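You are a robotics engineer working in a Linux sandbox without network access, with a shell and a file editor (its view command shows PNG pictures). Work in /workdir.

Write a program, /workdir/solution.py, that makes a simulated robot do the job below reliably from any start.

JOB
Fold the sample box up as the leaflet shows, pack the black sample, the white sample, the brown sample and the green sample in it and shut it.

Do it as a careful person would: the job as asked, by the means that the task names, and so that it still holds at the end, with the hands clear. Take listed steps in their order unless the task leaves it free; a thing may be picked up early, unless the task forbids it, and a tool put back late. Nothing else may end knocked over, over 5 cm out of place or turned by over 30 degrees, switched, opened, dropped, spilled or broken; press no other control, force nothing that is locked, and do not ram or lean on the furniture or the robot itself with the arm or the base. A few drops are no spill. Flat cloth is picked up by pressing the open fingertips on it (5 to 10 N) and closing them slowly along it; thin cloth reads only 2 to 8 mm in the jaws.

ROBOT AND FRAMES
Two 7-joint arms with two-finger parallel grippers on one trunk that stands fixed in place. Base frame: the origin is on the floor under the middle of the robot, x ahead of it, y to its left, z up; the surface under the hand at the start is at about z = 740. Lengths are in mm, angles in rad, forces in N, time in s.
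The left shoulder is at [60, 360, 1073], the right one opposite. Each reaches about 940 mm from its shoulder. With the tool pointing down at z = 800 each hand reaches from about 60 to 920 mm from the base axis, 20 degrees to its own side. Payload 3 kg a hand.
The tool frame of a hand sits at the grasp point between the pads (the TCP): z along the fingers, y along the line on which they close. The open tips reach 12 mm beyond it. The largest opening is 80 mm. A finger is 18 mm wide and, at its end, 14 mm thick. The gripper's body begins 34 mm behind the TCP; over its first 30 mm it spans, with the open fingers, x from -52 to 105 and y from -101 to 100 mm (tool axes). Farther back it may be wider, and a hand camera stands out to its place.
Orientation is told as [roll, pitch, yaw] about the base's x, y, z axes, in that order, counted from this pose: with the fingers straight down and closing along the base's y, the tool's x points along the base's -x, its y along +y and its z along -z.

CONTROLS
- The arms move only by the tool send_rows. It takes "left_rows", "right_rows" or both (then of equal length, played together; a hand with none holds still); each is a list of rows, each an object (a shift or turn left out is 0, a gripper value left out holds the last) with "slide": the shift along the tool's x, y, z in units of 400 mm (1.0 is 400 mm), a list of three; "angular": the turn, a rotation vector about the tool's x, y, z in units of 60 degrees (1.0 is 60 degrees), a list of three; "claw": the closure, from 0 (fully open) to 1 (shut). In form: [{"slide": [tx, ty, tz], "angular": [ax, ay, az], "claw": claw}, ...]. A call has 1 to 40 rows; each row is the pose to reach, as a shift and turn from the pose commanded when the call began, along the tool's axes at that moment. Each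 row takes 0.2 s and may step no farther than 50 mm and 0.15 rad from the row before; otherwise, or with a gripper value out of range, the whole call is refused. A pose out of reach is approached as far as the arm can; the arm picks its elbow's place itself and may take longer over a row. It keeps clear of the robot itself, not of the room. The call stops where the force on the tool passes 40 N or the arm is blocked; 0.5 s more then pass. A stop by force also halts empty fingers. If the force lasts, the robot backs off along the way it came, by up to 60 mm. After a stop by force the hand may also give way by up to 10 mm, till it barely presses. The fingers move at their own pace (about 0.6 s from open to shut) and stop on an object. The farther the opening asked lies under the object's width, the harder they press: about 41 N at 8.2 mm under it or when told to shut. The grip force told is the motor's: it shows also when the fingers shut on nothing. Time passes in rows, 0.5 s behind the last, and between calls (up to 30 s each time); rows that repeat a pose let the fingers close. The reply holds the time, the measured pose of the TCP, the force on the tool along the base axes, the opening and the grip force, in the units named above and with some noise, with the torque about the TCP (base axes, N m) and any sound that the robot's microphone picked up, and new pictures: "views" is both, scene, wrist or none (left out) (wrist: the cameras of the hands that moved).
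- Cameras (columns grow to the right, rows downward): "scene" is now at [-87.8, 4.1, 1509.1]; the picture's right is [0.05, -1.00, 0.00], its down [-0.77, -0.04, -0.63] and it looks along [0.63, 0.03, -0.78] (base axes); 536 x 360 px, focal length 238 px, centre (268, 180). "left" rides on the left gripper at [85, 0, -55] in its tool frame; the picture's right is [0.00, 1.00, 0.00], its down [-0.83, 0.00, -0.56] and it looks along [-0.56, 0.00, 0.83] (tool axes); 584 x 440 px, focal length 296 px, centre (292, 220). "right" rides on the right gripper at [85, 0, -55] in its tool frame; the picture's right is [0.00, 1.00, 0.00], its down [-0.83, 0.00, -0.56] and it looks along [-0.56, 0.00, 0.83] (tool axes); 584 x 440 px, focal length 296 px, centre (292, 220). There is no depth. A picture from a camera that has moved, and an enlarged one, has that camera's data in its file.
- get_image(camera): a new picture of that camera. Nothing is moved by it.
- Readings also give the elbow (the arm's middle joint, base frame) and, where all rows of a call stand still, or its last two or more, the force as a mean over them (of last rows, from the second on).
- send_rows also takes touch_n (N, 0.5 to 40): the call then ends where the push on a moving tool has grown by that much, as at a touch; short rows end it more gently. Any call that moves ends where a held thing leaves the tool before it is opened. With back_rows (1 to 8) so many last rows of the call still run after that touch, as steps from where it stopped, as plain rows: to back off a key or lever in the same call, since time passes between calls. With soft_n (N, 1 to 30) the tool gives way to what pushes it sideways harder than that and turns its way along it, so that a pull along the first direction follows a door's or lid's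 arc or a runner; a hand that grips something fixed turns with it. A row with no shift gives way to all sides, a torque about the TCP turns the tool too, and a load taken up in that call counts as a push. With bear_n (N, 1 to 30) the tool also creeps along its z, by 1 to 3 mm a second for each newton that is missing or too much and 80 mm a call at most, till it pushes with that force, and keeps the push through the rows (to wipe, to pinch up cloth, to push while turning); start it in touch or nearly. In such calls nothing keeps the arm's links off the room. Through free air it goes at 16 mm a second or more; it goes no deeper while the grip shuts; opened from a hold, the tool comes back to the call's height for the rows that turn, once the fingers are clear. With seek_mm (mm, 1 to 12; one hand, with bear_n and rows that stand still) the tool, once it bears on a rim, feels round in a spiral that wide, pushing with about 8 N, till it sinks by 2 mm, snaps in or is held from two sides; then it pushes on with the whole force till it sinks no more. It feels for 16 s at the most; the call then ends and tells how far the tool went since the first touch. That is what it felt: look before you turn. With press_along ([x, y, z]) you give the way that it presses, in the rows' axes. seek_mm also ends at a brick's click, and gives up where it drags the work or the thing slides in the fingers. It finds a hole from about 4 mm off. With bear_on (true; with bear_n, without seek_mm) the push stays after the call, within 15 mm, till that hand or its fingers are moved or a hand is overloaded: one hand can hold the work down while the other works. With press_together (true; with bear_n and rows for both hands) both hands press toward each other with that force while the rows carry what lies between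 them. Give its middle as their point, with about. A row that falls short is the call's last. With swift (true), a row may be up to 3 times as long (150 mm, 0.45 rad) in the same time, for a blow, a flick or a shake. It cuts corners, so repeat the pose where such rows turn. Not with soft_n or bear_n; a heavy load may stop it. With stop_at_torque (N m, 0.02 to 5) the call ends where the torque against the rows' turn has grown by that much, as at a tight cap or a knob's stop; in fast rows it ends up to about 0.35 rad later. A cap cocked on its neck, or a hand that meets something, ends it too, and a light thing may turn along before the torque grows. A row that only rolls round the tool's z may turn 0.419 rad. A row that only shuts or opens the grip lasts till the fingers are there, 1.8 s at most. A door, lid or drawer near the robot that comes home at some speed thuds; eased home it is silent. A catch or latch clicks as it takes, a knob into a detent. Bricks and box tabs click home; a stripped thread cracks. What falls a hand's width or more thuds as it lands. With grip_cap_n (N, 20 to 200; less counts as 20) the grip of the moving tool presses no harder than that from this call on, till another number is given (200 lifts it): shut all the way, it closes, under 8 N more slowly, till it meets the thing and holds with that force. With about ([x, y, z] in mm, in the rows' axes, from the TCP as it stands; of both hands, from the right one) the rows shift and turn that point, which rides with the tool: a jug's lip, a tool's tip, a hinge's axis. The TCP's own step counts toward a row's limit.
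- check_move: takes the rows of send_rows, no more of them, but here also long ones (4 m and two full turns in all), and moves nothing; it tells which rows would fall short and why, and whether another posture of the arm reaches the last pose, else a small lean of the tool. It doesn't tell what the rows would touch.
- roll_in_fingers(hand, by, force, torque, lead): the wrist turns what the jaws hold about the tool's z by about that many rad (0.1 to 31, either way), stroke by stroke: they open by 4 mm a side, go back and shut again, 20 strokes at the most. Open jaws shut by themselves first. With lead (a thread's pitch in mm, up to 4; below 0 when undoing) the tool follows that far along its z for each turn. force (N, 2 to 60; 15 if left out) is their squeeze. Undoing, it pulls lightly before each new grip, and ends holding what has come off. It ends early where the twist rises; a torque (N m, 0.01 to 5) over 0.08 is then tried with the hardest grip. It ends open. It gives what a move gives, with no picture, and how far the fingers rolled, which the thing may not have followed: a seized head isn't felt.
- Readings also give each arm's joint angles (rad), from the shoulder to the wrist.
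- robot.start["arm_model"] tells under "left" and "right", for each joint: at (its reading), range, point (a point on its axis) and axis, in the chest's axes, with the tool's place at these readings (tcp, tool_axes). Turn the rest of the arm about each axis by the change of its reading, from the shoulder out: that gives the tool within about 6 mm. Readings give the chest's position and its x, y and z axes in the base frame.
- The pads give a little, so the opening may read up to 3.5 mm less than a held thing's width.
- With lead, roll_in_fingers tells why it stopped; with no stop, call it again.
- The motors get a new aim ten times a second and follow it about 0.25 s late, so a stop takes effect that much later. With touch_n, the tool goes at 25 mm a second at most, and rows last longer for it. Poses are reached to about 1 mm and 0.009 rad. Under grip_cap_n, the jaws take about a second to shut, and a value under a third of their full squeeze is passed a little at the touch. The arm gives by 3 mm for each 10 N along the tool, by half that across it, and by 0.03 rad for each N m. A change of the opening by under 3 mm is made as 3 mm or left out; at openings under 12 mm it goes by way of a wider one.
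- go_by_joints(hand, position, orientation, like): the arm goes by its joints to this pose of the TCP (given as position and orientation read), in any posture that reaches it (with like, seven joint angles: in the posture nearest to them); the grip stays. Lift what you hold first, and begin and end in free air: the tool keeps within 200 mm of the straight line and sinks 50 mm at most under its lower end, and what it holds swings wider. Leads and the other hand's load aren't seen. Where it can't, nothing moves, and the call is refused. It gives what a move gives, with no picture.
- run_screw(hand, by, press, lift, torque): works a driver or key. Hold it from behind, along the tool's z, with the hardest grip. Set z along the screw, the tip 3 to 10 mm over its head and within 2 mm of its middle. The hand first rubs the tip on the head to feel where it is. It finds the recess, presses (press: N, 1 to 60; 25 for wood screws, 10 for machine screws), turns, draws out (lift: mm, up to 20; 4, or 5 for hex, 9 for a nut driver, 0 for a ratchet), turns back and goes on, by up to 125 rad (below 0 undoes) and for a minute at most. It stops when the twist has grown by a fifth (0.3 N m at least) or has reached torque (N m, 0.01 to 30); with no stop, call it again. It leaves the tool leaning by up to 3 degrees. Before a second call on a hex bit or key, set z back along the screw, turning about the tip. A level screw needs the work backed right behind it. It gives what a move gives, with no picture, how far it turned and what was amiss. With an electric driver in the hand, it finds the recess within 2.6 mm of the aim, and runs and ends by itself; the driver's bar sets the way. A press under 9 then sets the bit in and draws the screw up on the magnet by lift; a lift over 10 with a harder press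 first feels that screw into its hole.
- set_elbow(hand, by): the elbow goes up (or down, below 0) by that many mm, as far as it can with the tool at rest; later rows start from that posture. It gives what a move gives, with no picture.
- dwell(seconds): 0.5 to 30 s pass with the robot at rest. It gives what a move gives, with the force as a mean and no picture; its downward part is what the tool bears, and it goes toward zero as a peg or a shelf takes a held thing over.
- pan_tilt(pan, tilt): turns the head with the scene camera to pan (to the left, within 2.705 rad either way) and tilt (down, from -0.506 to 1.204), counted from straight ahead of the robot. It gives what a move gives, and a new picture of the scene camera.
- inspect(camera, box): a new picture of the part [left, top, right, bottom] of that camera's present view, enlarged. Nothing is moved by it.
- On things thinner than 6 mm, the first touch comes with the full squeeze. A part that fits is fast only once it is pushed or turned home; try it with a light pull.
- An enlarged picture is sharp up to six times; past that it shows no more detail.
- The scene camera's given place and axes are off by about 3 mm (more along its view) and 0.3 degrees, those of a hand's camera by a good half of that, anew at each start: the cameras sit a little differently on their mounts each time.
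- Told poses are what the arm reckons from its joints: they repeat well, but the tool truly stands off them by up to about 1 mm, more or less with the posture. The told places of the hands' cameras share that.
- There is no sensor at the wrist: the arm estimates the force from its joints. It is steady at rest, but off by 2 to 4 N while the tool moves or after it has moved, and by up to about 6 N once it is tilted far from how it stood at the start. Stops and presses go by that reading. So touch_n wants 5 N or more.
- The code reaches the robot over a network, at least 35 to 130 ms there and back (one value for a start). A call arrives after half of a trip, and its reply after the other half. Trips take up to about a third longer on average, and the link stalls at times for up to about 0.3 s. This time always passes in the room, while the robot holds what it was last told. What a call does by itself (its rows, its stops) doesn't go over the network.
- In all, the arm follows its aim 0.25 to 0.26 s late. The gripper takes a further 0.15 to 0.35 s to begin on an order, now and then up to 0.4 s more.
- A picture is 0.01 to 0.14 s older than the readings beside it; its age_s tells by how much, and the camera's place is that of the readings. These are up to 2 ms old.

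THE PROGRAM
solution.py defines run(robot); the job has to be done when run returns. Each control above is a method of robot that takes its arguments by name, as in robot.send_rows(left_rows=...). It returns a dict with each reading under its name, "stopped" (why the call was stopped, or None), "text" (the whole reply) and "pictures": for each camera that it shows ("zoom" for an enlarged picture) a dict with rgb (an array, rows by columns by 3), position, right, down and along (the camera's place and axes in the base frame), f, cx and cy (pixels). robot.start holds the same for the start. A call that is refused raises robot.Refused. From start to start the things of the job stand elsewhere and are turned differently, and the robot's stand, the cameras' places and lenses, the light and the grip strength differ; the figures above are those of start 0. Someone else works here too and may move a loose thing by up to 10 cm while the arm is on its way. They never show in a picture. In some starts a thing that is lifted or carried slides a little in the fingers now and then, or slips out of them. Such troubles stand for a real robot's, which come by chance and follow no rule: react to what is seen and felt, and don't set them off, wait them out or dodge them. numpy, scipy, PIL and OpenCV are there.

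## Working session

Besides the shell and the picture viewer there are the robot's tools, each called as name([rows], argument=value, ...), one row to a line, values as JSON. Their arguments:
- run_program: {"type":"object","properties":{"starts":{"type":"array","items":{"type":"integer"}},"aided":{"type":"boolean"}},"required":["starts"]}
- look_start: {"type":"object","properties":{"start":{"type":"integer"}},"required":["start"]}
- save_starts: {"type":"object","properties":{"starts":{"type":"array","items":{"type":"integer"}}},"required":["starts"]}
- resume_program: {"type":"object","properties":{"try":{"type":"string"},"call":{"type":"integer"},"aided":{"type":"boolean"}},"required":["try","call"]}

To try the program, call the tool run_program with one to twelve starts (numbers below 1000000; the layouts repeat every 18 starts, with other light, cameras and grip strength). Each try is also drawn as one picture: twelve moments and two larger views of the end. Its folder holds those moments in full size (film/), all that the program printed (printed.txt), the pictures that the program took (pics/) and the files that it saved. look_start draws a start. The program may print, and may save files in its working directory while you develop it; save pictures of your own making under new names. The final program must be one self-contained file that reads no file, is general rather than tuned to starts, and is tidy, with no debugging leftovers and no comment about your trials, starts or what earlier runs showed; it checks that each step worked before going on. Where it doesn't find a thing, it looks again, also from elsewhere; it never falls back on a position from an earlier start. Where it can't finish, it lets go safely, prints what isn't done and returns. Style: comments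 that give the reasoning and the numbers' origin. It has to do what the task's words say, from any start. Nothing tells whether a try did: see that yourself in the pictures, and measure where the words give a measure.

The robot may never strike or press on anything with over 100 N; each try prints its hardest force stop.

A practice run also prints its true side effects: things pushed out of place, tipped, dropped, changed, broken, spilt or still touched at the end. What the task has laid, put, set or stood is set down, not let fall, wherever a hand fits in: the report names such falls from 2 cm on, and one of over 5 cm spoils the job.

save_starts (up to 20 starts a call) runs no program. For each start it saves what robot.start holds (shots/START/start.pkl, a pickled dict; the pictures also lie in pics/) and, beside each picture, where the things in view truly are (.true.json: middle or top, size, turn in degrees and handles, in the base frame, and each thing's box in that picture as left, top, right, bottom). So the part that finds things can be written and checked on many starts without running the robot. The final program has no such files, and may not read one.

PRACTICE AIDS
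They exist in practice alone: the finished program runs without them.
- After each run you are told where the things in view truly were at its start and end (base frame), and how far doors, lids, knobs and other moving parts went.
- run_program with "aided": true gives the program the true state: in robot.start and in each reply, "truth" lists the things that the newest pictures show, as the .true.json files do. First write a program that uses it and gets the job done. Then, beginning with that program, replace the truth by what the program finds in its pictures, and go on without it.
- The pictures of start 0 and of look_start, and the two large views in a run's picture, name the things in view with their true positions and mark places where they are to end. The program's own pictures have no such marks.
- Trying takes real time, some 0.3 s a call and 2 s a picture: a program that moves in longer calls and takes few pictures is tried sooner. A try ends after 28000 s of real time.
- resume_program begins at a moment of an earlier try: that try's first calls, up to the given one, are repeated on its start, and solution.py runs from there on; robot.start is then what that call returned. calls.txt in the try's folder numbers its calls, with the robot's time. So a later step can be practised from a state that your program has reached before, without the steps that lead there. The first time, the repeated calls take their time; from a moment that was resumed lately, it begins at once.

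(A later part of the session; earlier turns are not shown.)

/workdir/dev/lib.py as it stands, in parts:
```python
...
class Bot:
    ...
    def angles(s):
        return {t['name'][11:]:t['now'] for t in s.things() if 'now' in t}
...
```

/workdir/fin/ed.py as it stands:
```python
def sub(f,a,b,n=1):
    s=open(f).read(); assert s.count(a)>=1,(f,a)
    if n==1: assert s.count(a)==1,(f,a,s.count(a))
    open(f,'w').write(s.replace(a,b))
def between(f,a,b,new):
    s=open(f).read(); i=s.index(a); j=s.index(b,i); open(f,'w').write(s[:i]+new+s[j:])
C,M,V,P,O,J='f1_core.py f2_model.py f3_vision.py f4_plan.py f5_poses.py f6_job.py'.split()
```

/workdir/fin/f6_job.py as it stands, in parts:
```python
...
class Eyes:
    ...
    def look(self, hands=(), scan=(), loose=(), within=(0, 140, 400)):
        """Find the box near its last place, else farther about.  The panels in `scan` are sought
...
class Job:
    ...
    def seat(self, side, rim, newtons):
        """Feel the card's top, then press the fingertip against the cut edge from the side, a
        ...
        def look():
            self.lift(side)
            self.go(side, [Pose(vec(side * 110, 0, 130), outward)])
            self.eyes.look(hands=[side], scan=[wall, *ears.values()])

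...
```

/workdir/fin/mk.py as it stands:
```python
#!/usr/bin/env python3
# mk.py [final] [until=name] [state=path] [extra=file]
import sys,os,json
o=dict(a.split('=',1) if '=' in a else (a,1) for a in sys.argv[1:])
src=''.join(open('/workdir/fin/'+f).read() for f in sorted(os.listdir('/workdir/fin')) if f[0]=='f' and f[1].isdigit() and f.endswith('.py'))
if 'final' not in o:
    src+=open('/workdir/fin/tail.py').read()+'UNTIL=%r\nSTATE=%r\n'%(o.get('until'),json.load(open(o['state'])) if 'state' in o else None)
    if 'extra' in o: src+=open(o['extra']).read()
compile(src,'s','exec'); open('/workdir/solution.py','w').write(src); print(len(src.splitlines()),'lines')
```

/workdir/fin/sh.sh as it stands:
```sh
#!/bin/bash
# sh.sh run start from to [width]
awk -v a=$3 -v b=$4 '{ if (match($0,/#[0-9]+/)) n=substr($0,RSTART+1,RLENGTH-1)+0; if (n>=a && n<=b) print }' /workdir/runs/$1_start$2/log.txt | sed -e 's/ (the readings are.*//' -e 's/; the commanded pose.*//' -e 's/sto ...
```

```bash
cd /workdir/fin; ls ../runs | tail -3; ./sh.sh 068 27 186 246 150; grep -n "def roll_front" -A52 f6_job.py
```

```text
066_start25
067_start25
068_start27
 LOOK #186 p7 share (0.85) (448.7,42.1,-65.4) err (0.7,-0.9,0.6) ls 84/84, lfe 85/84, lbe 88/88, rs 85/85, rfe 88/87, rbe 88/89
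  #187 360 2  L(-58.3,40.5,62.5) F(-1,0,0) w0.0  
  #188 362 9 {touch_n: 12} L(-58.3,40.9,20.5) F(1,0,-1) w0.0  
  #189 364 7  L(-58.2,41.5,15.3) F(-2,0,5) w0.0  
  #190 366 7 {bear_n: 28, bear_on: True} L(-58.1,41.6,15.1) F(-8,-2,28) w0.0  
  #191 368 3  R(24.3,-184.1,60.8) F(2,0,-0) w39.9 pin27  
  #192 370 9 {touch_n: 12} R(24.5,-184.3,18.1) F(0,2,1) w39.9 pin27  
  #193 372 6  R(24.5,-183.7,15.2) F(2,-1,9) w39.9 pin27  
  #194 374 6  R(23.8,-211.9,12.7) F(2,1,1) w39.9 pin27  
  #195 375 1  R(24.7,-209.5,12.7) F(-1,5,1) w39.9 pin27  
  #196 375 1  R(24.0,-206.0,13.4) F(1,3,0) w39.9 pin27  
  #197 377 3  R(24.2,-204.5,13.4) F(2,-7,2) w38.6 pin27  
  #198 380 12 {touch_n: 32} R(24.6,-187.0,64.8) F(1,-5,0) w39.3 pin27  
  #199 382 9  R(24.5,-209.9,19.7) F(-1,2,2) w39.9 pin28  
 LOOK #201 p9 share (0.84) (448.6,40.3,-65.4) err (-1.4,-1.7,0.6) fw 6/8, wt nan/1, iw nan/1, ls 84/84, lfe 85/84, lbe 88/88, rs 85/85, rfe 88/87, rbe
  #202 391 37 {touch_n: 32} R(24.8,-94.4,60.4) F(0,-0,5) w40.1 pin29  
 LOOK #204 p11 share (0.66) (449.0,41.7,-65.9) err (-1.0,-0.3,0.1) fw 6/76, wt nan/55, iw nan/10, ls 84/83, lfe 85/87, lbe 88/88, rs 85/85, rfe 88/88,
  #205 393 9 {touch_n: 32} R(24.5,-71.7,49.6) F(-1,1,10) w40.5 pin29  
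  #206 396 9 {touch_n: 32} R(24.6,-62.4,35.0) F(0,-0,6) w37.2 pin29  
  #207 397 4 {touch_n: 32} R(24.6,-65.0,30.4) F(0,1,7) w32.1 pin29  
  #208 399 3 {touch_n: 32} R(24.6,-66.6,27.7) F(-1,3,-0) w29.2 pin29 STOP row 3 (right hand): the held thing left the tool
  #209 400 1 {touch_n: 32} R(24.7,-67.2,27.5) F(-1,4,1) w28.8 pin29 STOP row 1 (right hand): the held thing left the tool
  #210 401 1 {touch_n: 32} R(24.7,-68.3,26.6) F(1,4,3) w28.6 pin29  
  #211 402 3 {touch_n: 32} R(24.3,-70.1,25.0) F(2,5,4) w25.2 pin29  
  #212 404 4  L(-58.6,40.9,25.9) F(0,1,-1) w0.0  
  #213 405 3  L(-58.0,42.4,17.3) F(-1,0,-0) w0.0  
  #214 407 2 {grip_cap_n: 200} R(23.8,-72.8,24.9) F(1,1,4) w20.4  
  #215 408 2 {grip_cap_n: 200} R(24.3,-76.5,25.1) F(0,0,2) w15.3  
  #216 409 2 {grip_cap_n: 200} R(23.6,-77.2,25.6) F(1,4,6) w14.9  
  #217 410 2 {grip_cap_n: 200} R(23.5,-76.7,25.9) F(2,-2,9) w14.5  
  #218 412 2 {grip_cap_n: 200} R(23.9,-78.3,25.4) F(1,2,7) w10.5  
  #219 413 2 {grip_cap_n: 200} R(24.0,-79.2,25.4) F(2,7,8) w10.7  
  #220 414 2 {grip_cap_n: 200} R(24.0,-79.1,25.1) F(2,1,8) w10.1  
  #221 415 2 {grip_cap_n: 200} R(23.9,-78.8,24.9) F(-0,-2,6) w9.2  
  #222 416 2 {grip_cap_n: 200} R(23.5,-78.3,24.6) F(-1,-1,8) w9.7  
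  #223 417 2 {grip_cap_n: 200} R(23.1,-77.3,24.1) F(0,-1,6) w10.7  
  #224 418 2 {grip_cap_n: 200} R(23.9,-77.8,24.1) F(2,1,4) w9.9  
  #225 419 2 {grip_cap_n: 200} R(23.8,-78.0,24.1) F(2,0,6) w9.4  
  #226 420 2 {grip_cap_n: 200} R(23.9,-79.4,24.1) F(-2,6,2) w9.4  
  #227 421 2 {grip_cap_n: 200} R(23.9,-79.8,23.8) F(-1,5,2) w10.5  
  #228 422 2 {grip_cap_n: 200} R(23.8,-79.6,23.6) F(0,2,3) w9.7  
  #229 423 2 {grip_cap_n: 200} R(24.1,-78.3,23.5) F(-0,-0,3) w9.4  heard: click, click
  #230 424 2 {grip_cap_n: 200} R(23.7,-78.3,24.6) F(1,1,4) w9.7  
  #231 426 2 {grip_cap_n: 200} R(23.9,-76.8,24.1) F(-2,1,4) w10.5  
  #232 427 2 {grip_cap_n: 200} R(23.5,-77.6,23.5) F(2,2,0) w9.7  
  #233 428 2 {grip_cap_n: 200} R(23.9,-78.3,23.0) F(0,-1,2) w9.4  
  #234 430 4  R(23.9,-78.2,22.9) F(0,-1,2) w30.4  
  #235 431 5  R(24.5,-78.8,108.2) F(2,2,-1) w30.4  
 LOOK #237 p13 share (0.89) (448.2,40.0,-65.7) err (-0.8,-2.0,0.3) fw 92/89, wt 80/80, iw 99/99, ls 88/89, lfe 90/90, lbe 88/88, rs 86/89, rfe 90/90, 
  #238 433 4  L(-60.0,43.5,90.2) F(0,-0,0) w0.0  
  #239 438 19  L(-494.9,169.1,189.6) F(0,0,1) w0.0 R(527.4,-289.2,188.6) F(1,3,0) w0.0  
  #240 442 go_by  {hand: right} L(-494.7,169.2,189.7) F(1,1,1) w0.0 R(527.1,-290.2,190.5) F(-0,2,0) w0.0  
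 LOOK #241 p14 share (0.92) (448.3,40.2,-65.7) err (-0.7,-1.8,0.3) fw 92/89, wt 80/80, iw 99/99, ls 88/89, lfe 90/90, lbe 88/88, rs 86/89, rfe 90/90, 
 AROUND p16 leaflet (754,538,-101) (749,543,-101) board (659,-136,-116) edge (296,100,0) samples bl(561,-91,-111) wh(631,-122,-119) br(703,-156,-116) 
DRAG #245 left (-102,10,32) (448,40,-66) -> (448,40,-72)
  #246 448 14  L(-102.9,9.5,90.6) F(-0,-0,0) w30.0  
638:    def roll_front(self, worker, rim):
639-        """Roll the front wall up and the inner wall over and down, with the open hand.  The back
640-        of the inner finger lifts and pushes; then the pad of the outer one stands against the
641-        front wall while the inner one rakes the inner wall down."""
642-        gap = rim.gap
643-
644-        def pushing(where, lean=0):
645-            return wall_pose(rim, where, lean, FINGER + gap / 2, gap)
646-
647-        def astride(where, lean, opening=gap):
648-            return wall_pose(rim, where, lean, -opening / 2, opening)
649-
650-        def push(poses, hold=0):
651-            # The stiffest card resists with 28 N.
652-            self.go_freely(worker, poses, newtons=32, hold=hold)
653-
654-        def look():
655-            """The box creeps a few mm under each push, and the fingers must find it to 2."""
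656-            rim.hinge[:2] = hinge
657-            with contextlib.suppress(Trouble):
658-                self.eyes.look(hands=[-worker], within=[0])
659-
660-        angles, hinge = self.eyes.angles, rim.hinge[:2].copy()
661-        seated = angles["front wall"] < 20 and self.seat(worker, rim, 7)
662-        angles.update({"wall top": None, "inner wall": None})
663-        if seated:
664-            reach, height = seated
665-            rise = vec(0, height - 0.7)
666-            push([pushing(reach * ray(angle) + rise) for angle in range(3, 37, 3)])
667-            self.go(worker, [pushing(87.6 * ray(angle) + rise) for angle in (28, 20, 14)]
668-                    + [pushing((98, 15)), pushing((98, 8))], step=8)
669-            angles["front wall"] = 6
670-            look()
671-        else:
672-            self.lower(worker, pushing((98, 8)))
673-        # Pushed from below its raised edge, the strip buckles at the wall's top first: the finger
674-        # stays 5 to 10 under the arc about that crease, and then carries the bent strip over.
675-        push([pushing(where) for where in ((93, 8), (87, 9), (83, 20), (76.5, 34), (69, 44),
676-                                           (61, 51), (52, 55.5), (42.5, 57.5))]
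677-             + [pushing(wall_end(wall, 72, 36), wall - 18) for wall in (26, 34, 42, 50)]
678-             + [pushing(wall_end(wall, 72, 35), 35) for wall in (58, 66, 73)])
679-        angles["front wall"] = 73
680-        look()
681-        push([astride(where, 35) for where in ((10, 38), (5, 38), (2.5, 37), (2.5, 32), (2.5, 26))])
682-        push([astride((2.2, z), lean, 37) for lean, z in ((30, 20), (20, 19), (10, 19.5), (0, 21.5))], 1)
683-        for opening, z in ((33, 16.8), (29, 13.5), (25, 12.2)):
684-            push([astride((2.2, z), 0, opening)], 2)
685-
686-    def lock_front(self, worker, rim, guard):
687-        """Squeeze the two walls together till the tabs click into the floor.  The tabs drag on
688-        the floor, so the hand rocks to walk them along, and the other hand only keeps the floor
689-        from lifting."""
690-        floor = self.where(-worker)[2]
```

```bash
cd /workdir/fin; cat > /tmp/e.py <<'E'
import sys; sys.path.insert(0,'/workdir/fin')
from ed import *
sub(J,'''        def look():
            """The box creeps a few mm under each push, and the fingers must find it to 2."""
            rim.hinge[:2] = hinge
''','''        def look(wall):
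            """The box creeps a few mm under each push, and the fingers must find it to 2."""
            self.eyes.angles["front wall"], rim.hinge[:2] = wall, hinge
''')
sub(J,'''        angles, hinge = self.eyes.angles, rim.hinge[:2].copy()
        seated = angles["front wall"] < 20 and self.seat(worker, rim, 7)
        angles.update(''','''        hinge = rim.hinge[:2].copy()
        seated = self.eyes.angles["front wall"] < 20 and self.seat(worker, rim, 7)
        self.eyes.angles.update(''')
sub(J,'''            angles["front wall"] = 6
            look()
''','''            look(6)
''')
sub(J,'''        angles["front wall"] = 73
        look()
''','''        look(74)
''')
E
python3 /tmp/e.py; ./mk.py; nproc
```

```text
1967 lines
2
```

run_program(starts=[38,39,40,41,42,43,44,45,46,47,49,50], aided=true)

```text
start 38: the program ran to its end; ended at 736 s after 445 calls; force stops 0; side effects: none; picture: runs/069_start38/film.png
truly, at the start (base frame, mm): sample box middle [479.0, 181.0, 741.0], turned -101.0 degrees; sample middle [340.0, -150.0, 762.0], turned -81.0 degrees; sample box inside top [481.0, 181.0, 743.0], turned -101.0 degrees; sample middle [417.0, -143.0, 762.0], turned -89.0 degrees; sample middle [495.0, -135.0, 762.0], turned -87.0 degrees; sample middle [572.0, -128.0, 762.0], turned -79.0 degrees; sample board middle [456.0, -139.0, 746.0], turned -84.0 degrees; sample box right back ear middle [556.0, 41.0, 741.0], turned to 0.0 degrees (shut 90.0, open 0.0); sample box back wall middle [581.0, 161.0, 741.0], turned to -0.0 degrees (shut 90.0, open 0.0); sample box left side middle [503.0, 302.0, 741.0], turned to 0.0 degrees (shut 90.0, open 0.0); sample box right side middle [455.0, 61.0, 741.0], turned to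 0.0 degrees (shut 90.0, open 0.0); sample box left back ear middle [604.0, 282.0, 741.0], turned to 0.0 degrees (shut 90.0, open 0.0); sample box front wall middle [378.0, 202.0, 741.0], turned to -0.0 degrees (shut 90.0, open 0.0); sample box wall top middle [354.0, 206.0, 741.0], turned to -0.0 degrees (shut 90.0, open 0.0); sample box left front ear middle [400.0, 323.0, 741.0], turned to -0.0 degrees (shut 90.0, open 0.0); sample box right lid wing middle [657.0, 30.0, 741.0], turned to 0.0 degrees (shut 90.0, open 0.0)
truly, at the end (base frame, mm): sample box middle [445.0, 34.0, 742.0], turned -81.0 degrees; sample middle [337.0, -150.0, 762.0], turned -83.0 degrees; sample box inside top [447.0, 35.0, 743.0], turned -81.0 degrees; sample middle [417.0, -143.0, 762.0], turned -89.0 degrees; sample middle [495.0, -135.0, 762.0], turned -87.0 degrees; sample middle [572.0, -128.0, 762.0], turned -80.0 degrees; box leaflet middle [756.0, 551.0, 873.0], turned -109.0 degrees; drop cloth middle [778.0, -390.0, 765.0], its own corners [[858.0, -487.0, 747.0], [811.0, -393.0, 741.0], [860.0, -312.0, 780.0], [696.0, -386.0, 743.0]], 16% lying open
truly, parts that move: sample box right back ear turns from 90 (shut) to 0 (open) degrees: 0 at the start, -20.4 to 150.9 on the way, 87.8 at the end; sample box back wall turns from 90 (shut) to 0 (open) degrees: -0 at the start, -0.9 to 0.2 on the way, -0 at the end; sample box left side turns from 90 (shut) to 0 (open) degrees: 0 at the start, 0 to 144.2 on the way, 88.7 at the end; sample box right side turns from 90 (shut) to 0 (open) degrees: 0 at the start, 0 to 143.2 on the way, 88.7 at the end; sample box left back ear turns from 90 (shut) to 0 (open) degrees: 0 at the start, -23 to 146.1 on the way, 86.1 at the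 end; sample box front wall turns from 90 (shut) to 0 (open) degrees: -0 at the start, -0 to 90.8 on the way, 89.4 at the end; sample box wall top turns from 90 (shut) to 0 (open) degrees: -0 at the start, -0 to 98.3 on the way, 79.7 at the end; sample box left front ear turns from 90 (shut) to 0 (open) degrees: -0 at the start, -23.1 to 152.4 on the way, 89.5 at the end
Trouble with the black sample: the box is not to be seen in the shape that it should have
Trouble with the black sample: the box is not to be seen in the shape that it should have
Trouble with the black sample: the box is not to be seen in the shape that it should have
Trouble with the black sample: the box is not to be seen in the shape that it should have
Trouble with the black sample: the box is not to be seen in the shape that it should have

start 39: the program ran to its end; ended at 809 s after 459 calls; force stops 0; side effects: none; picture: runs/069_start39/film.png
truly, at the start (base frame, mm): sample box middle [504.0, 85.0, 741.0], turned -96.0 degrees; sample middle [681.0, -193.0, 762.0], turned 82.0 degrees; sample box inside top [505.0, 85.0, 743.0], turned -96.0 degrees; sample middle [605.0, -178.0, 762.0], turned 75.0 degrees; sample middle [528.0, -163.0, 762.0], turned 77.0 degrees; sample middle [452.0, -149.0, 762.0], turned 84.0 degrees; sample box left back ear middle [618.0, 197.0, 741.0], turned to 0.0 degrees (shut 90.0, open 0.0); sample box left side middle [516.0, 207.0, 741.0], turned to 0.0 degrees (shut 90.0, open 0.0); sample board middle [566.0, -171.0, 746.0], turned 79.0 degrees; sample box left lid wing middle [718.0, 178.0, 741.0], turned to 0.0 degrees (shut 90.0, open 0.0); sample box back wall middle [606.0, 75.0, 741.0], turned to -0.0 degrees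 (shut 90.0, open 0.0); sample box lid middle [704.0, 65.0, 741.0], turned to 0.0 degrees (shut 90.0, open 0.0); sample box left front ear middle [411.0, 217.0, 741.0], turned to -0.0 degrees (shut 90.0, open 0.0); sample box right side middle [492.0, -38.0, 741.0], turned to 0.0 degrees (shut 90.0, open 0.0); sample box right back ear middle [594.0, -48.0, 741.0], turned to 0.0 degrees (shut 90.0, open 0.0); box leaflet middle [729.0, 483.0, 873.0], turned -81.0 degrees
truly, at the end (base frame, mm): sample box middle [397.0, 76.0, 741.0], turned -88.0 degrees; sample middle [376.0, 116.0, 753.0], turned 92.0 degrees; sample box inside top [399.0, 76.0, 743.0], turned -88.0 degrees; sample middle [378.0, 36.0, 753.0], turned 92.0 degrees; sample middle [442.0, 119.0, 753.0], turned 92.0 degrees; sample middle [446.0, 38.0, 753.0], turned 92.0 degrees; box leaflet middle [729.0, 483.0, 873.0], turned -81.0 degrees; sample box left side middle [394.0, 177.0, 763.0], turned to 89.9 degrees (shut 90.0, open 0.0); sample box left lid wing middle [396.0, 174.0, 765.0], turned to 87.5 degrees (shut 90.0, open 0.0); sample box left back ear middle [473.0, 156.0, 763.0], turned to 90.0 degrees (shut 90.0, open 0.0)
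truly, parts that move: sample box left back ear turns from 90 (shut) to 0 (open) degrees: 0 at the start, -22 to 146.4 on the way, 90 at the end; sample box left side turns from 90 (shut) to 0 (open) degrees: 0 at the start, 0 to 143.8 on the way, 89.9 at the end; sample box left lid wing turns from 90 (shut) to 0 (open) degrees: 0 at the start, 0 to 99.5 on the way, 87.5 at the end; sample box back wall turns from 90 (shut) to 0 (open) degrees: -0 at the start, -0.9 to 90.6 on the way, 90.6 at the end; sample box lid turns from 90 (shut) to 0 (open) degrees: 0 at the start, 0 to 91.8 on the way, 91.8 at the end; sample box left front ear turns from 90 (shut) to 0 (open) degrees: -0 at the start, -22 to 143.7 on the way, 89.5 at the end; sample box right side turns from 90 (shut) to 0 (open) degrees: 0 at the start, 0 to 142.9 on the way, 88.7 at the end; sample box right back ear turns from 90 (shut) to 0 (open) degrees: 0 at the start, -19.6 to 152 on the way, 89.6 at the end

start 40: the program ran to its end; ended at 793 s after 451 calls; force stops 0; side effects: none; picture: runs/069_start40/film.png
truly, at the start (base frame, mm): sample box middle [528.0, 37.0, 741.0], turned -85.0 degrees; sample middle [778.0, -335.0, 762.0], turned 60.0 degrees; sample box inside top [530.0, 37.0, 743.0], turned -85.0 degrees; sample middle [712.0, -292.0, 762.0], turned 53.0 degrees; sample middle [647.0, -250.0, 762.0], turned 55.0 degrees; sample middle [581.0, -207.0, 762.0], turned 62.0 degrees; sample box front wall middle [425.0, 27.0, 741.0], turned to -0.0 degrees (shut 90.0, open 0.0); sample box left side middle [516.0, 159.0, 741.0], turned to 0.0 degrees (shut 90.0, open 0.0); sample box wall top middle [401.0, 24.0, 741.0], turned to -0.0 degrees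 (shut 90.0, open 0.0); sample box left front ear middle [412.0, 149.0, 741.0], turned to -0.0 degrees (shut 90.0, open 0.0); sample box inner wall middle [376.0, 22.0, 741.0], turned to 0.0 degrees (shut 90.0, open 0.0); sample box back wall middle [631.0, 46.0, 741.0], turned to -0.0 degrees (shut 90.0, open 0.0); sample box left back ear middle [619.0, 169.0, 741.0], turned to 0.0 degrees (shut 90.0, open 0.0); sample box right side middle [540.0, -86.0, 741.0], turned to 0.0 degrees (shut 90.0, open 0.0); sample box right front ear middle [435.0, -96.0, 741.0], turned to -0.0 degrees (shut 90.0, open 0.0); sample board middle [679.0, -271.0, 746.0], turned 57.0 degrees
truly, at the end (base frame, mm): sample box middle [423.0, -70.0, 741.0], turned -67.0 degrees; sample middle [387.0, -39.0, 753.0], turned 113.0 degrees; sample box inside top [424.0, -70.0, 743.0], turned -67.0 degrees; sample middle [420.0, -115.0, 753.0], turned 113.0 degrees; sample middle [450.0, -11.0, 753.0], turned 113.0 degrees; sample middle [483.0, -89.0, 753.0], turned 112.0 degrees; box leaflet middle [726.0, 421.0, 873.0], turned -86.0 degrees; sample box right side middle [463.0, -164.0, 763.0], turned to 89.4 degrees (shut 90.0, open 0.0); sample box right lid wing middle [464.0, -159.0, 764.0], turned to 87.4 degrees (shut 90.0, open 0.0); sample board middle [679.0, -271.0, 746.0], turned 57.0 degrees
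truly, parts that move: sample box front wall turns from 90 (shut) to 0 (open) degrees: -0 at the start, -0 to 90.8 on the way, 89.4 at the end; sample box left side turns from 90 (shut) to 0 (open) degrees: 0 at the start, 0 to 143.1 on the way, 89.8 at the end; sample box wall top turns from 90 (shut) to 0 (open) degrees: -0 at the start, -0 to 98.3 on the way, 80.5 at the end; sample box left front ear turns from 90 (shut) to 0 (open) degrees: -0 at the start, -20.1 to 147.3 on the way, 89.5 at the end; sample box inner wall turns from 90 (shut) to 0 (open) degrees: 0 at the start, 0 to 108.6 on the way, 98.5 at the end; sample box back wall turns from 90 (shut) to 0 (open) degrees: -0 at the start, -0.9 to 90.6 on the way, 90.6 at the end; sample box left back ear turns from 90 (shut) to 0 (open) degrees: 0 at the start, -20.1 to 153.8 on the way, 90.1 at the end; sample box right side turns from 90 (shut) to 0 (open) degrees: 0 at the start, 0 to 143.2 on the way, 89.4 at the end

start 41: the program ran to its end; ended at 837 s after 457 calls; force stops 0; side effects: none; picture: runs/069_start41/film.png
truly, at the start (base frame, mm): sample box middle [479.0, 236.0, 741.0], turned -106.0 degrees; sample middle [294.0, -76.0, 762.0], turned -68.0 degrees; sample box inside top [481.0, 235.0, 743.0], turned -106.0 degrees; sample middle [368.0, -51.0, 762.0], turned -75.0 degrees; sample middle [442.0, -25.0, 762.0], turned -73.0 degrees; sample middle [516.0, 0.0, 762.0], turned -66.0 degrees; sample board middle [405.0, -38.0, 746.0], turned -71.0 degrees; sample box left side middle [513.0, 354.0, 741.0], turned to 0.0 degrees (shut 90.0, open 0.0); sample box left back ear middle [612.0, 326.0, 741.0], turned to 0.0 degrees (shut 90.0, open 0.0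); sample box left front ear middle [412.0, 383.0, 741.0], turned to -0.0 degrees (shut 90.0, open 0.0); sample box back wall middle [579.0, 208.0, 741.0], turned to -0.0 degrees (shut 90.0, open 0.0); sample box front wall middle [380.0, 264.0, 741.0], turned to -0.0 degrees (shut 90.0, open 0.0); sample box wall top middle [356.0, 271.0, 741.0], turned to -0.0 degrees (shut 90.0, open 0.0); sample box right back ear middle [544.0, 90.0, 741.0], turned to 0.0 degrees (shut 90.0, open 0.0); sample box inner wall middle [333.0, 278.0, 741.0], turned to 0.0 degrees (shut 90.0, open 0.0); sample box right side middle [445.0, 117.0, 741.0], turned to 0.0 degrees (shut 90.0, open 0.0)
truly, at the end (base frame, mm): sample box middle [432.0, 211.0, 741.0], turned -111.0 degrees; sample middle [426.0, 256.0, 753.0], turned -110.0 degrees; sample box inside top [434.0, 210.0, 743.0], turned -111.0 degrees; sample middle [397.0, 177.0, 753.0], turned -110.0 degrees; sample middle [492.0, 232.0, 753.0], turned -111.0 degrees; sample middle [462.0, 156.0, 753.0], turned -111.0 degrees; sample box left side middle [468.0, 306.0, 763.0], turned to 89.8 degrees (shut 90.0, open 0.0); sample box left lid wing middle [469.0, 301.0, 764.0], turned to 87.5 degrees (shut 90.0, open 0.0); box leaflet middle [716.0, 613.0, 873.0], turned -104.0 degrees; sample box wall top middle [359.0, 239.0, 785.0], turned to 80.2 degrees (shut 90.0, open 0.0); sample box front wall middle [356.0, 240.0, 763.0], turned to 89.4 degrees (shut 90.0, open 0.0); sample box inner wall middle [362.0, 237.0, 765.0], turned to 98.7 degrees (shut 90.0, open 0.0); sample box lid flap middle [369.0, 235.0, 760.0], turned to 101.2 degrees (shut 90.0, open 0.0); sample box left back ear middle [533.0, 255.0, 763.0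], turned to 90.1 degrees (shut 90.0, open 0.0); sample box lid middle [436.0, 209.0, 781.0], turned to 92.2 degrees (shut 90.0, open 0.0); sample box back wall middle [508.0, 182.0, 763.0], turned to 90.6 degrees (shut 90.0, open 0.0)
truly, parts that move: sample box left side turns from 90 (shut) to 0 (open) degrees: 0 at the start, 0 to 143 on the way, 89.8 at the end; sample box left back ear turns from 90 (shut) to 0 (open) degrees: 0 at the start, -19.6 to 153.6 on the way, 90.1 at the end; sample box left front ear turns from 90 (shut) to 0 (open) degrees: -0 at the start, -19.6 to 149.2 on the way, 89.5 at the end; sample box back wall turns from 90 (shut) to 0 (open) degrees: -0 at the start, -1 to 90.6 on the way, 90.6 at the end; sample box front wall turns from 90 (shut) to 0 (open) degrees: -0 at the start, -0 to 90.6 on the way, 89.4 at the end; sample box wall top turns from 90 (shut) to 0 (open) degrees: -0 at the start, -0 to 98.2 on the way, 80.2 at the end; sample box right back ear turns from 90 (shut) to 0 (open) degrees: 0 at the start, -17 to 152.3 on the way, 89.9 at the end; sample box inner wall turns from 90 (shut) to 0 (open) degrees: 0 at the start, 0 to 110 on the way, 98.7 at the end

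start 42: the program ran to its end; ended at 659 s after 372 calls; force stops 0; side effects: none; picture: runs/069_start42/film.png
truly, at the start (base frame, mm): sample box middle [568.0, 156.0, 741.0], turned -97.0 degrees; sample middle [471.0, -169.0, 762.0], turned -76.0 degrees; sample box inside top [570.0, 156.0, 743.0], turned -97.0 degrees; sample middle [548.0, -153.0, 762.0], turned -83.0 degrees; sample middle [624.0, -138.0, 762.0], turned -81.0 degrees; sample middle [701.0, -123.0, 762.0], turned -74.0 degrees; sample box left side middle [583.0, 279.0, 741.0], turned to 0.0 degrees (shut 90.0, open 0.0); sample box left back ear middle [684.0, 267.0, 741.0], turned to 0.0 degrees (shut 90.0, open 0.0); sample box left front ear middle [478.0, 291.0, 741.0], turned to -0.0 degrees (shut 90.0, open 0.0); sample box back wall middle [671.0, 144.0, 741.0], turned to -0.0 degrees (shut 90.0, open 0.0); sample box left lid wing middle [784.0, 245.0, 741.0], turned to 0.0 degrees (shut 90.0, open 0.0); sample box front wall middle [466.0, 168.0, 741.0], turned to -0.0 degrees (shut 90.0, open 0.0); sample box wall top middle [441.0, 171.0, 741.0], turned to -0.0 degrees (shut 90.0, open 0.0); sample board middle [586.0, -146.0, 746.0], turned -79.0 degrees; sample box lid middle [768.0, 133.0, 741.0], turned to 0.0 degrees (shut 90.0, open 0.0); sample box inner wall middle [417.0, 174.0, 741.0], turned to -0.0 degrees (shut 90.0, open 0.0)
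truly, at the end (base frame, mm): sample box middle [633.0, 157.0, 742.0], turned -100.0 degrees; sample middle [471.0, -169.0, 762.0], turned -76.0 degrees; sample box inside top [635.0, 157.0, 743.0], turned -100.0 degrees; sample middle [548.0, -153.0, 762.0], turned -83.0 degrees; sample middle [624.0, -138.0, 762.0], turned -81.0 degrees; sample middle [701.0, -123.0, 762.0], turned -74.0 degrees; sample box left side middle [651.0, 260.0, 763.0], turned to 84.4 degrees (shut 90.0, open 0.0); sample box wall top middle [526.0, 176.0, 779.0], turned to 36.4 degrees (shut 90.0, open 0.0); sample box inner wall middle [546.0, 173.0, 789.0], turned to 71.4 degrees (shut 90.0, open 0.0); sample box front wall middle [540.0, 174.0, 759.0], turned to 51.8 degrees (shut 90.0, open 0.0)
truly, parts that move: sample box left side turns from 90 (shut) to 0 (open) degrees: 0 at the start, 0 to 144.1 on the way, 84.4 at the end; sample box left back ear turns from 90 (shut) to 0 (open) degrees: 0 at the start, -22.8 to 147.9 on the way, 85.8 at the end; sample box left front ear turns from 90 (shut) to 0 (open) degrees: -0 at the start, -22.8 to 145.7 on the way, 85.6 at the end; sample box back wall turns from 90 (shut) to 0 (open) degrees: -0 at the start, -1.2 to 1.5 on the way, 0.1 at the end; sample box left lid wing turns from 90 (shut) to 0 (open) degrees: 0 at the start, 0 to 0 on the way, 0 at the end; sample box front wall turns from 90 (shut) to 0 (open) degrees: -0 at the start, -0 to 91.9 on the way, 51.8 at the end; sample box wall top turns from 90 (shut) to 0 (open) degrees: -0 at the start, -0.1 to 66.4 on the way, 36.4 at the end; sample box lid turns from 90 (shut) to 0 (open) degrees: 0 at the start, 0 to 0 on the way, -0 at the end
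Trouble with the front wall: the tabs did not click
Trouble with the front wall: the tabs did not click
Trouble with the front wall: the left hand met something on its way
Trouble with the front wall: the left hand met something on its way
Trouble with the front wall: the left hand met something on its way

start 43: the program ran to its end; ended at 1006 s after 533 calls; force stops 0; side effects: none; picture: runs/069_start43/film.png
truly, at the start (base frame, mm): sample box middle [602.0, 211.0, 741.0], turned -92.0 degrees; sample middle [648.0, -3.0, 762.0], turned 128.0 degrees; sample box inside top [604.0, 211.0, 743.0], turned -92.0 degrees; sample middle [584.0, -48.0, 762.0], turned 121.0 degrees; sample middle [520.0, -93.0, 762.0], turned 123.0 degrees; sample middle [456.0, -138.0, 762.0], turned 130.0 degrees; sample box front wall middle [499.0, 214.0, 741.0], turned to -0.0 degrees (shut 90.0, open 0.0); sample box wall top middle [474.0, 215.0, 741.0], turned to -0.0 degrees (shut 90.0, open 0.0); sample box left front ear middle [501.0, 337.0, 741.0], turned to -0.0 degrees (shut 90.0, open 0.0); sample box inner wall middle [450.0, 216.0, 741.0], turned to 0.0 degrees (shut 90.0, open 0.0); sample box left side middle [606.0, 334.0, 741.0], turned to 0.0 degrees (shut 90.0, open 0.0); sample box right front ear middle [493.0, 91.0, 741.0], turned to -0.0 degrees (shut 90.0, open 0.0); sample box back wall middle [705.0, 208.0, 741.0], turned to -0.0 degrees (shut 90.0, open 0.0); sample box right side middle [598.0, 88.0, 741.0], turned to 0.0 degrees (shut 90.0, open 0.0); sample box left back ear middle [709.0, 331.0, 741.0], turned to 0.0 degrees (shut 90.0, open 0.0); sample board middle [552.0, -71.0, 746.0], turned 125.0 degrees
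truly, at the end (base frame, mm): sample box middle [480.0, 150.0, 741.0], turned -87.0 degrees; sample middle [457.0, 187.0, 753.0], turned 94.0 degrees; sample box inside top [482.0, 150.0, 743.0], turned -87.0 degrees; sample middle [461.0, 108.0, 753.0], turned 94.0 degrees; sample middle [524.0, 190.0, 753.0], turned 93.0 degrees; sample middle [528.0, 109.0, 753.0], turned 94.0 degrees; sample box left side middle [475.0, 252.0, 763.0], turned to 89.8 degrees (shut 90.0, open 0.0); sample box left lid wing middle [477.0, 248.0, 765.0], turned to 87.5 degrees (shut 90.0, open 0.0); sample box left back ear middle [554.0, 231.0, 763.0], turned to 90.1 degrees (shut 90.0, open 0.0); box leaflet middle [811.0, 617.0, 873.0], turned -88.0 degrees; sample box wall top middle [402.0, 146.0, 785.0], turned to 80.7 degrees (shut 90.0, open 0.0); sample box lid middle [485.0, 150.0, 781.0], turned to 91.7 degrees (shut 90.0, open 0.0); sample box inner wall middle [406.0, 146.0, 765.0], turned to 98.2 degrees (shut 90.0, open 0.0); sample box lid flap middle [413.0, 146.0, 762.0], turned to 103.3 degrees (shut 90.0, open 0.0); sample box front wall middle [399.0, 146.0, 763.0], turned to 89.4 degrees (shut 90.0, open 0.0)
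truly, parts that move: sample box front wall turns from 90 (shut) to 0 (open) degrees: -0 at the start, -0 to 90.6 on the way, 89.4 at the end; sample box wall top turns from 90 (shut) to 0 (open) degrees: -0 at the start, -0.3 to 97.9 on the way, 80.7 at the end; sample box left front ear turns from 90 (shut) to 0 (open) degrees: -0 at the start, -19.2 to 144 on the way, 89.5 at the end; sample box inner wall turns from 90 (shut) to 0 (open) degrees: 0 at the start, 0 to 108.9 on the way, 98.2 at the end; sample box left side turns from 90 (shut) to 0 (open) degrees: 0 at the start, 0 to 142.8 on the way, 89.8 at the end; sample box right front ear turns from 90 (shut) to 0 (open) degrees: -0 at the start, -14.4 to 142.1 on the way, 89.5 at the end; sample box back wall turns from 90 (shut) to 0 (open) degrees: -0 at the start, -1 to 90.6 on the way, 90.6 at the end; sample box right side turns from 90 (shut) to 0 (open) degrees: 0 at the start, 0 to 141.2 on the way, 88.7 at the end
Trouble with the front wall: the tabs did not click

start 44: the program ran to its end; ended at 883 s after 485 calls; force stops 0; side effects: none; picture: runs/069_start44/film.png
truly, at the start (base frame, mm): sample box middle [525.0, 168.0, 741.0], turned -84.0 degrees; sample middle [606.0, -26.0, 762.0], turned 102.0 degrees; sample box inside top [527.0, 168.0, 743.0], turned -84.0 degrees; sample middle [529.0, -39.0, 762.0], turned 95.0 degrees; sample middle [452.0, -51.0, 762.0], turned 97.0 degrees; sample middle [374.0, -63.0, 762.0], turned 104.0 degrees; sample box left back ear middle [614.0, 301.0, 741.0], turned to 0.0 degrees (shut 90.0, open 0.0); sample board middle [490.0, -45.0, 746.0], turned 99.0 degrees; sample box left side middle [512.0, 290.0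, 741.0], turned to 0.0 degrees (shut 90.0, open 0.0); sample box left lid wing middle [716.0, 302.0, 741.0], turned to 0.0 degrees (shut 90.0, open 0.0); sample box back wall middle [628.0, 179.0, 741.0], turned to -0.0 degrees (shut 90.0, open 0.0); sample box right back ear middle [640.0, 57.0, 741.0], turned to 0.0 degrees (shut 90.0, open 0.0); sample box right side middle [538.0, 45.0, 741.0], turned to 0.0 degrees (shut 90.0, open 0.0); sample box lid middle [725.0, 189.0, 741.0], turned to 0.0 degrees (shut 90.0, open 0.0); drop cloth middle [829.0, -339.0, 765.0], its own corners [[908.0, -436.0, 747.0], [861.0, -342.0, 741.0], [910.0, -262.0, 780.0], [746.0, -336.0, 743.0]], 16% lying open; sample box left front ear middle [407.0, 279.0, 741.0], turned to -0.0 degrees (shut 90.0, open 0.0)
truly, at the end (base frame, mm): sample box middle [430.0, 147.0, 741.0], turned -84.0 degrees; sample middle [405.0, 186.0, 753.0], turned 96.0 degrees; sample box inside top [432.0, 148.0, 743.0], turned -84.0 degrees; sample middle [414.0, 103.0, 753.0], turned 97.0 degrees; sample middle [473.0, 193.0, 753.0], turned 97.0 degrees; sample middle [482.0, 113.0, 753.0], turned 95.0 degrees; box leaflet middle [710.0, 597.0, 873.0], turned -75.0 degrees; sample box left side middle [419.0, 248.0, 763.0], turned to 90.0 degrees (shut 90.0, open 0.0); sample box left lid wing middle [422.0, 245.0, 765.0], turned to 87.5 degrees (shut 90.0, open 0.0); sample box left back ear middle [499.0, 233.0, 763.0], turned to 90.0 degrees (shut 90.0, open 0.0); sample box lid middle [435.0, 148.0, 782.0], turned to 91.6 degrees (shut 90.0, open 0.0); sample box wall top middle [352.0, 139.0, 785.0], turned to 79.6 degrees (shut 90.0, open 0.0)
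truly, parts that move: sample box left back ear turns from 90 (shut) to 0 (open) degrees: 0 at the start, -18.6 to 146.9 on the way, 90 at the end; sample box left side turns from 90 (shut) to 0 (open) degrees: 0 at the start, 0 to 142.6 on the way, 90 at the end; sample box left lid wing turns from 90 (shut) to 0 (open) degrees: 0 at the start, 0 to 101.7 on the way, 87.5 at the end; sample box back wall turns from 90 (shut) to 0 (open) degrees: -0 at the start, -0.9 to 90.6 on the way, 90.6 at the end; sample box right back ear turns from 90 (shut) to 0 (open) degrees: 0 at the start, -11.6 to 153 on the way, 90.5 at the end; sample box right side turns from 90 (shut) to 0 (open) degrees: 0 at the start, 0 to 139.9 on the way, 88.6 at the end; sample box lid turns from 90 (shut) to 0 (open) degrees: 0 at the start, 0 to 91.6 on the way, 91.6 at the end; sample box left front ear turns from 90 (shut) to 0 (open) degrees: -0 at the start, -18.7 to 147 on the way, 89.6 at the end
Trouble with the flap: a hand cannot reach its place

start 45: the program ran to its end; ended at 775 s after 443 calls; force stops 0; side effects: none; picture: runs/069_start45/film.png
truly, at the start (base frame, mm): sample box middle [543.0, 128.0, 741.0], turned -74.0 degrees; sample middle [562.0, -82.0, 762.0], turned -112.0 degrees; sample box inside top [545.0, 129.0, 743.0], turned -74.0 degrees; sample middle [633.0, -116.0, 762.0], turned -119.0 degrees; sample middle [703.0, -150.0, 762.0], turned -117.0 degrees; sample middle [774.0, -183.0, 762.0], turned -110.0 degrees; sample box left side middle [510.0, 247.0, 741.0], turned to 0.0 degrees (shut 90.0, open 0.0); sample box left front ear middle [409.0, 218.0, 741.0], turned to -0.0 degrees (shut 90.0, open 0.0); sample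 board middle [668.0, -133.0, 746.0], turned -115.0 degrees; sample box front wall middle [444.0, 100.0, 741.0], turned to -0.0 degrees (shut 90.0, open 0.0); sample box wall top middle [420.0, 94.0, 741.0], turned to -0.0 degrees (shut 90.0, open 0.0); sample box inner wall middle [397.0, 87.0, 741.0], turned to 0.0 degrees (shut 90.0, open 0.0); sample box left back ear middle [609.0, 275.0, 741.0], turned to 0.0 degrees (shut 90.0, open 0.0); sample box back wall middle [643.0, 157.0, 741.0], turned to -0.0 degrees (shut 90.0, open 0.0); sample box right side middle [577.0, 10.0, 741.0], turned to 0.0 degrees (shut 90.0, open 0.0); sample box right front ear middle [476.0, -19.0, 741.0], turned to -0.0 degrees (shut 90.0, open 0.0)
truly, at the end (base frame, mm): sample box middle [447.0, 56.0, 741.0], turned -73.0 degrees; sample middle [415.0, 90.0, 753.0], turned -73.0 degrees; sample box inside top [449.0, 57.0, 743.0], turned -73.0 degrees; sample middle [438.0, 12.0, 753.0], turned -73.0 degrees; sample middle [479.0, 111.0, 753.0], turned -74.0 degrees; sample middle [774.0, -183.0, 762.0], turned -111.0 degrees; box leaflet middle [750.0, 543.0, 873.0], turned -101.0 degrees; sample box left lid wing middle [611.0, 217.0, 755.0], turned to 57.5 degrees (shut 90.0, open 0.0)
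truly, parts that move: sample box left side turns from 90 (shut) to 0 (open) degrees: 0 at the start, 0 to 143.7 on the way, 88.7 at the end; sample box left front ear turns from 90 (shut) to 0 (open) degrees: -0 at the start, -21.8 to 145.3 on the way, 89.5 at the end; sample box front wall turns from 90 (shut) to 0 (open) degrees: -0 at the start, -0 to 90.7 on the way, 89.4 at the end; sample box wall top turns from 90 (shut) to 0 (open) degrees: -0 at the start, -0 to 98.5 on the way, 81.4 at the end; sample box inner wall turns from 90 (shut) to 0 (open) degrees: 0 at the start, 0 to 109.5 on the way, 97.5 at the end; sample box left back ear turns from 90 (shut) to 0 (open) degrees: 0 at the start, -21.8 to 150.9 on the way, 89.1 at the end; sample box back wall turns from 90 (shut) to 0 (open) degrees: -0 at the start, -0.9 to 0.3 on the way, 0 at the end; sample box right side turns from 90 (shut) to 0 (open) degrees: 0 at the start, 0 to 142 on the way, 88.7 at the end
Trouble with the green sample: the fingers met something beside it
Trouble with the green sample: the fingers met something beside it
Trouble with the green sample: the fingers met something beside it
Trouble with the green sample: the fingers met something beside it
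Trouble with the green sample: the fingers met something beside it

start 46: the program ran to its end; ended at 840 s after 489 calls; force stops 0; side effects: none; picture: runs/069_start46/film.png
truly, at the start (base frame, mm): sample box middle [567.0, 161.0, 741.0], turned -87.0 degrees; sample middle [600.0, -70.0, 762.0], turned -96.0 degrees; sample box inside top [569.0, 161.0, 743.0], turned -87.0 degrees; sample middle [678.0, -82.0, 762.0], turned -103.0 degrees; sample middle [755.0, -94.0, 762.0], turned -101.0 degrees; sample middle [832.0, -106.0, 762.0], turned -94.0 degrees; sample box left side middle [561.0, 284.0, 741.0], turned to 0.0 degrees (shut 90.0, open 0.0); sample box left back ear middle [664.0, 288.0, 741.0], turned to 0.0 degrees (shut 90.0, open 0.0); sample box back wall middle [670.0, 166.0, 741.0], turned to -0.0 degrees (shut 90.0, open 0.0); sample box left lid wing middle [766.0, 284.0, 741.0], turned to 0.0 degrees (shut 90.0, open 0.0); sample box left front ear middle [456.0, 279.0, 741.0], turned to -0.0 degrees (shut 90.0, open 0.0); sample box lid middle [768.0, 170.0, 741.0], turned to 0.0 degrees (shut 90.0, open 0.0); sample box front wall middle [464.0, 156.0, 741.0], turned to -0.0 degrees (shut 90.0, open 0.0); sample box wall top middle [439.0, 155.0, 741.0], turned to -0.0 degrees (shut 90.0, open 0.0); sample box right side middle [573.0, 38.0, 741.0], turned to 0.0 degrees (shut 90.0, open 0.0); sample box right back ear middle [676.0, 43.0, 741.0], turned to 0.0 degrees (shut 90.0, open 0.0)
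truly, at the end (base frame, mm): sample box middle [452.0, 156.0, 741.0], turned -92.0 degrees; sample middle [434.0, 198.0, 753.0], turned -92.0 degrees; sample box inside top [453.0, 156.0, 743.0], turned -92.0 degrees; sample middle [430.0, 116.0, 753.0], turned -92.0 degrees; sample middle [502.0, 196.0, 753.0], turned -92.0 degrees; sample middle [837.0, -104.0, 762.0], turned -94.0 degrees; sample box left side middle [456.0, 258.0, 763.0], turned to 89.7 degrees (shut 90.0, open 0.0); sample box left front ear middle [376.0, 234.0, 763.0], turned to 89.6 degrees (shut 90.0, open 0.0); sample box left back ear middle [534.0, 230.0, 763.0], turned to 87.0 degrees (shut 90.0, open 0.0); box leaflet middle [801.0, 545.0, 873.0], turned -78.0 degrees; sample box wall top middle [373.0, 159.0, 785.0], turned to 78.6 degrees (shut 90.0, open 0.0); sample box inner wall middle [377.0, 159.0, 765.0], turned to 100.3 degrees (shut 90.0, open 0.0); sample box front wall middle [370.0, 160.0, 763.0], turned to 89.5 degrees (shut 90.0, open 0.0); sample box left lid wing middle [660.0, 254.0, 755.0], turned to 57.0 degrees (shut 90.0, open 0.0)
truly, parts that move: sample box left side turns from 90 (shut) to 0 (open) degrees: 0 at the start, 0 to 141.2 on the way, 89.7 at the end; sample box left back ear turns from 90 (shut) to 0 (open) degrees: 0 at the start, -14.3 to 148 on the way, 87 at the end; sample box back wall turns from 90 (shut) to 0 (open) degrees: -0 at the start, -1 to 0.3 on the way, 0 at the end; sample box left lid wing turns from 90 (shut) to 0 (open) degrees: 0 at the start, 0 to 101 on the way, 57 at the end; sample box left front ear turns from 90 (shut) to 0 (open) degrees: -0 at the start, -14.4 to 145.8 on the way, 89.6 at the end; sample box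 lid turns from 90 (shut) to 0 (open) degrees: 0 at the start, 0 to 0.1 on the way, -0 at the end; sample box front wall turns from 90 (shut) to 0 (open) degrees: -0 at the start, -0 to 92.1 on the way, 89.5 at the end; sample box wall top turns from 90 (shut) to 0 (open) degrees: -0 at the start, -0.7 to 98.4 on the way, 78.6 at the end
Trouble with the front wall: the tabs did not click
Trouble with the green sample: the fingers met something beside it
Trouble with the green sample: the fingers met something beside it
Trouble with the green sample: a hand cannot reach its place
Trouble with the green sample: the fingers met something beside it
Trouble with the green sample: the fingers met something beside it

start 47: the program ran to its end; ended at 858 s after 459 calls; force stops 0; side effects: none; picture: runs/069_start47/film.png
truly, at the start (base frame, mm): sample box middle [594.0, 144.0, 741.0], turned -67.0 degrees; sample middle [674.0, -75.0, 762.0], turned 98.0 degrees; sample box inside top [596.0, 145.0, 743.0], turned -67.0 degrees; sample middle [596.0, -82.0, 762.0], turned 91.0 degrees; sample middle [518.0, -88.0, 762.0], turned 93.0 degrees; sample middle [440.0, -95.0, 762.0], turned 100.0 degrees; sample box left front ear middle [449.0, 216.0, 741.0], turned to -0.0 degrees (shut 90.0, open 0.0); sample box left side middle [546.0, 257.0, 741.0], turned to 0.0 degrees (shut 90.0, open 0.0); sample box front wall middle [499.0, 103.0, 741.0], turned to -0.0 degrees (shut 90.0, open 0.0); sample box wall top middle [476.0, 93.0, 741.0], turned to -0.0 degrees (shut 90.0, open 0.0); sample box inner wall middle [454.0, 84.0, 741.0], turned to 0.0 degrees (shut 90.0, open 0.0); sample board middle [557.0, -85.0, 746.0], turned 95.0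 degrees; sample box left back ear middle [640.0, 297.0, 741.0], turned to 0.0 degrees (shut 90.0, open 0.0); sample box back wall middle [689.0, 184.0, 741.0], turned to -0.0 degrees (shut 90.0, open 0.0); sample box right front ear middle [546.0, -11.0, 741.0], turned to -0.0 degrees (shut 90.0, open 0.0); sample box right side middle [642.0, 31.0, 741.0], turned to 0.0 degrees (shut 90.0, open 0.0)
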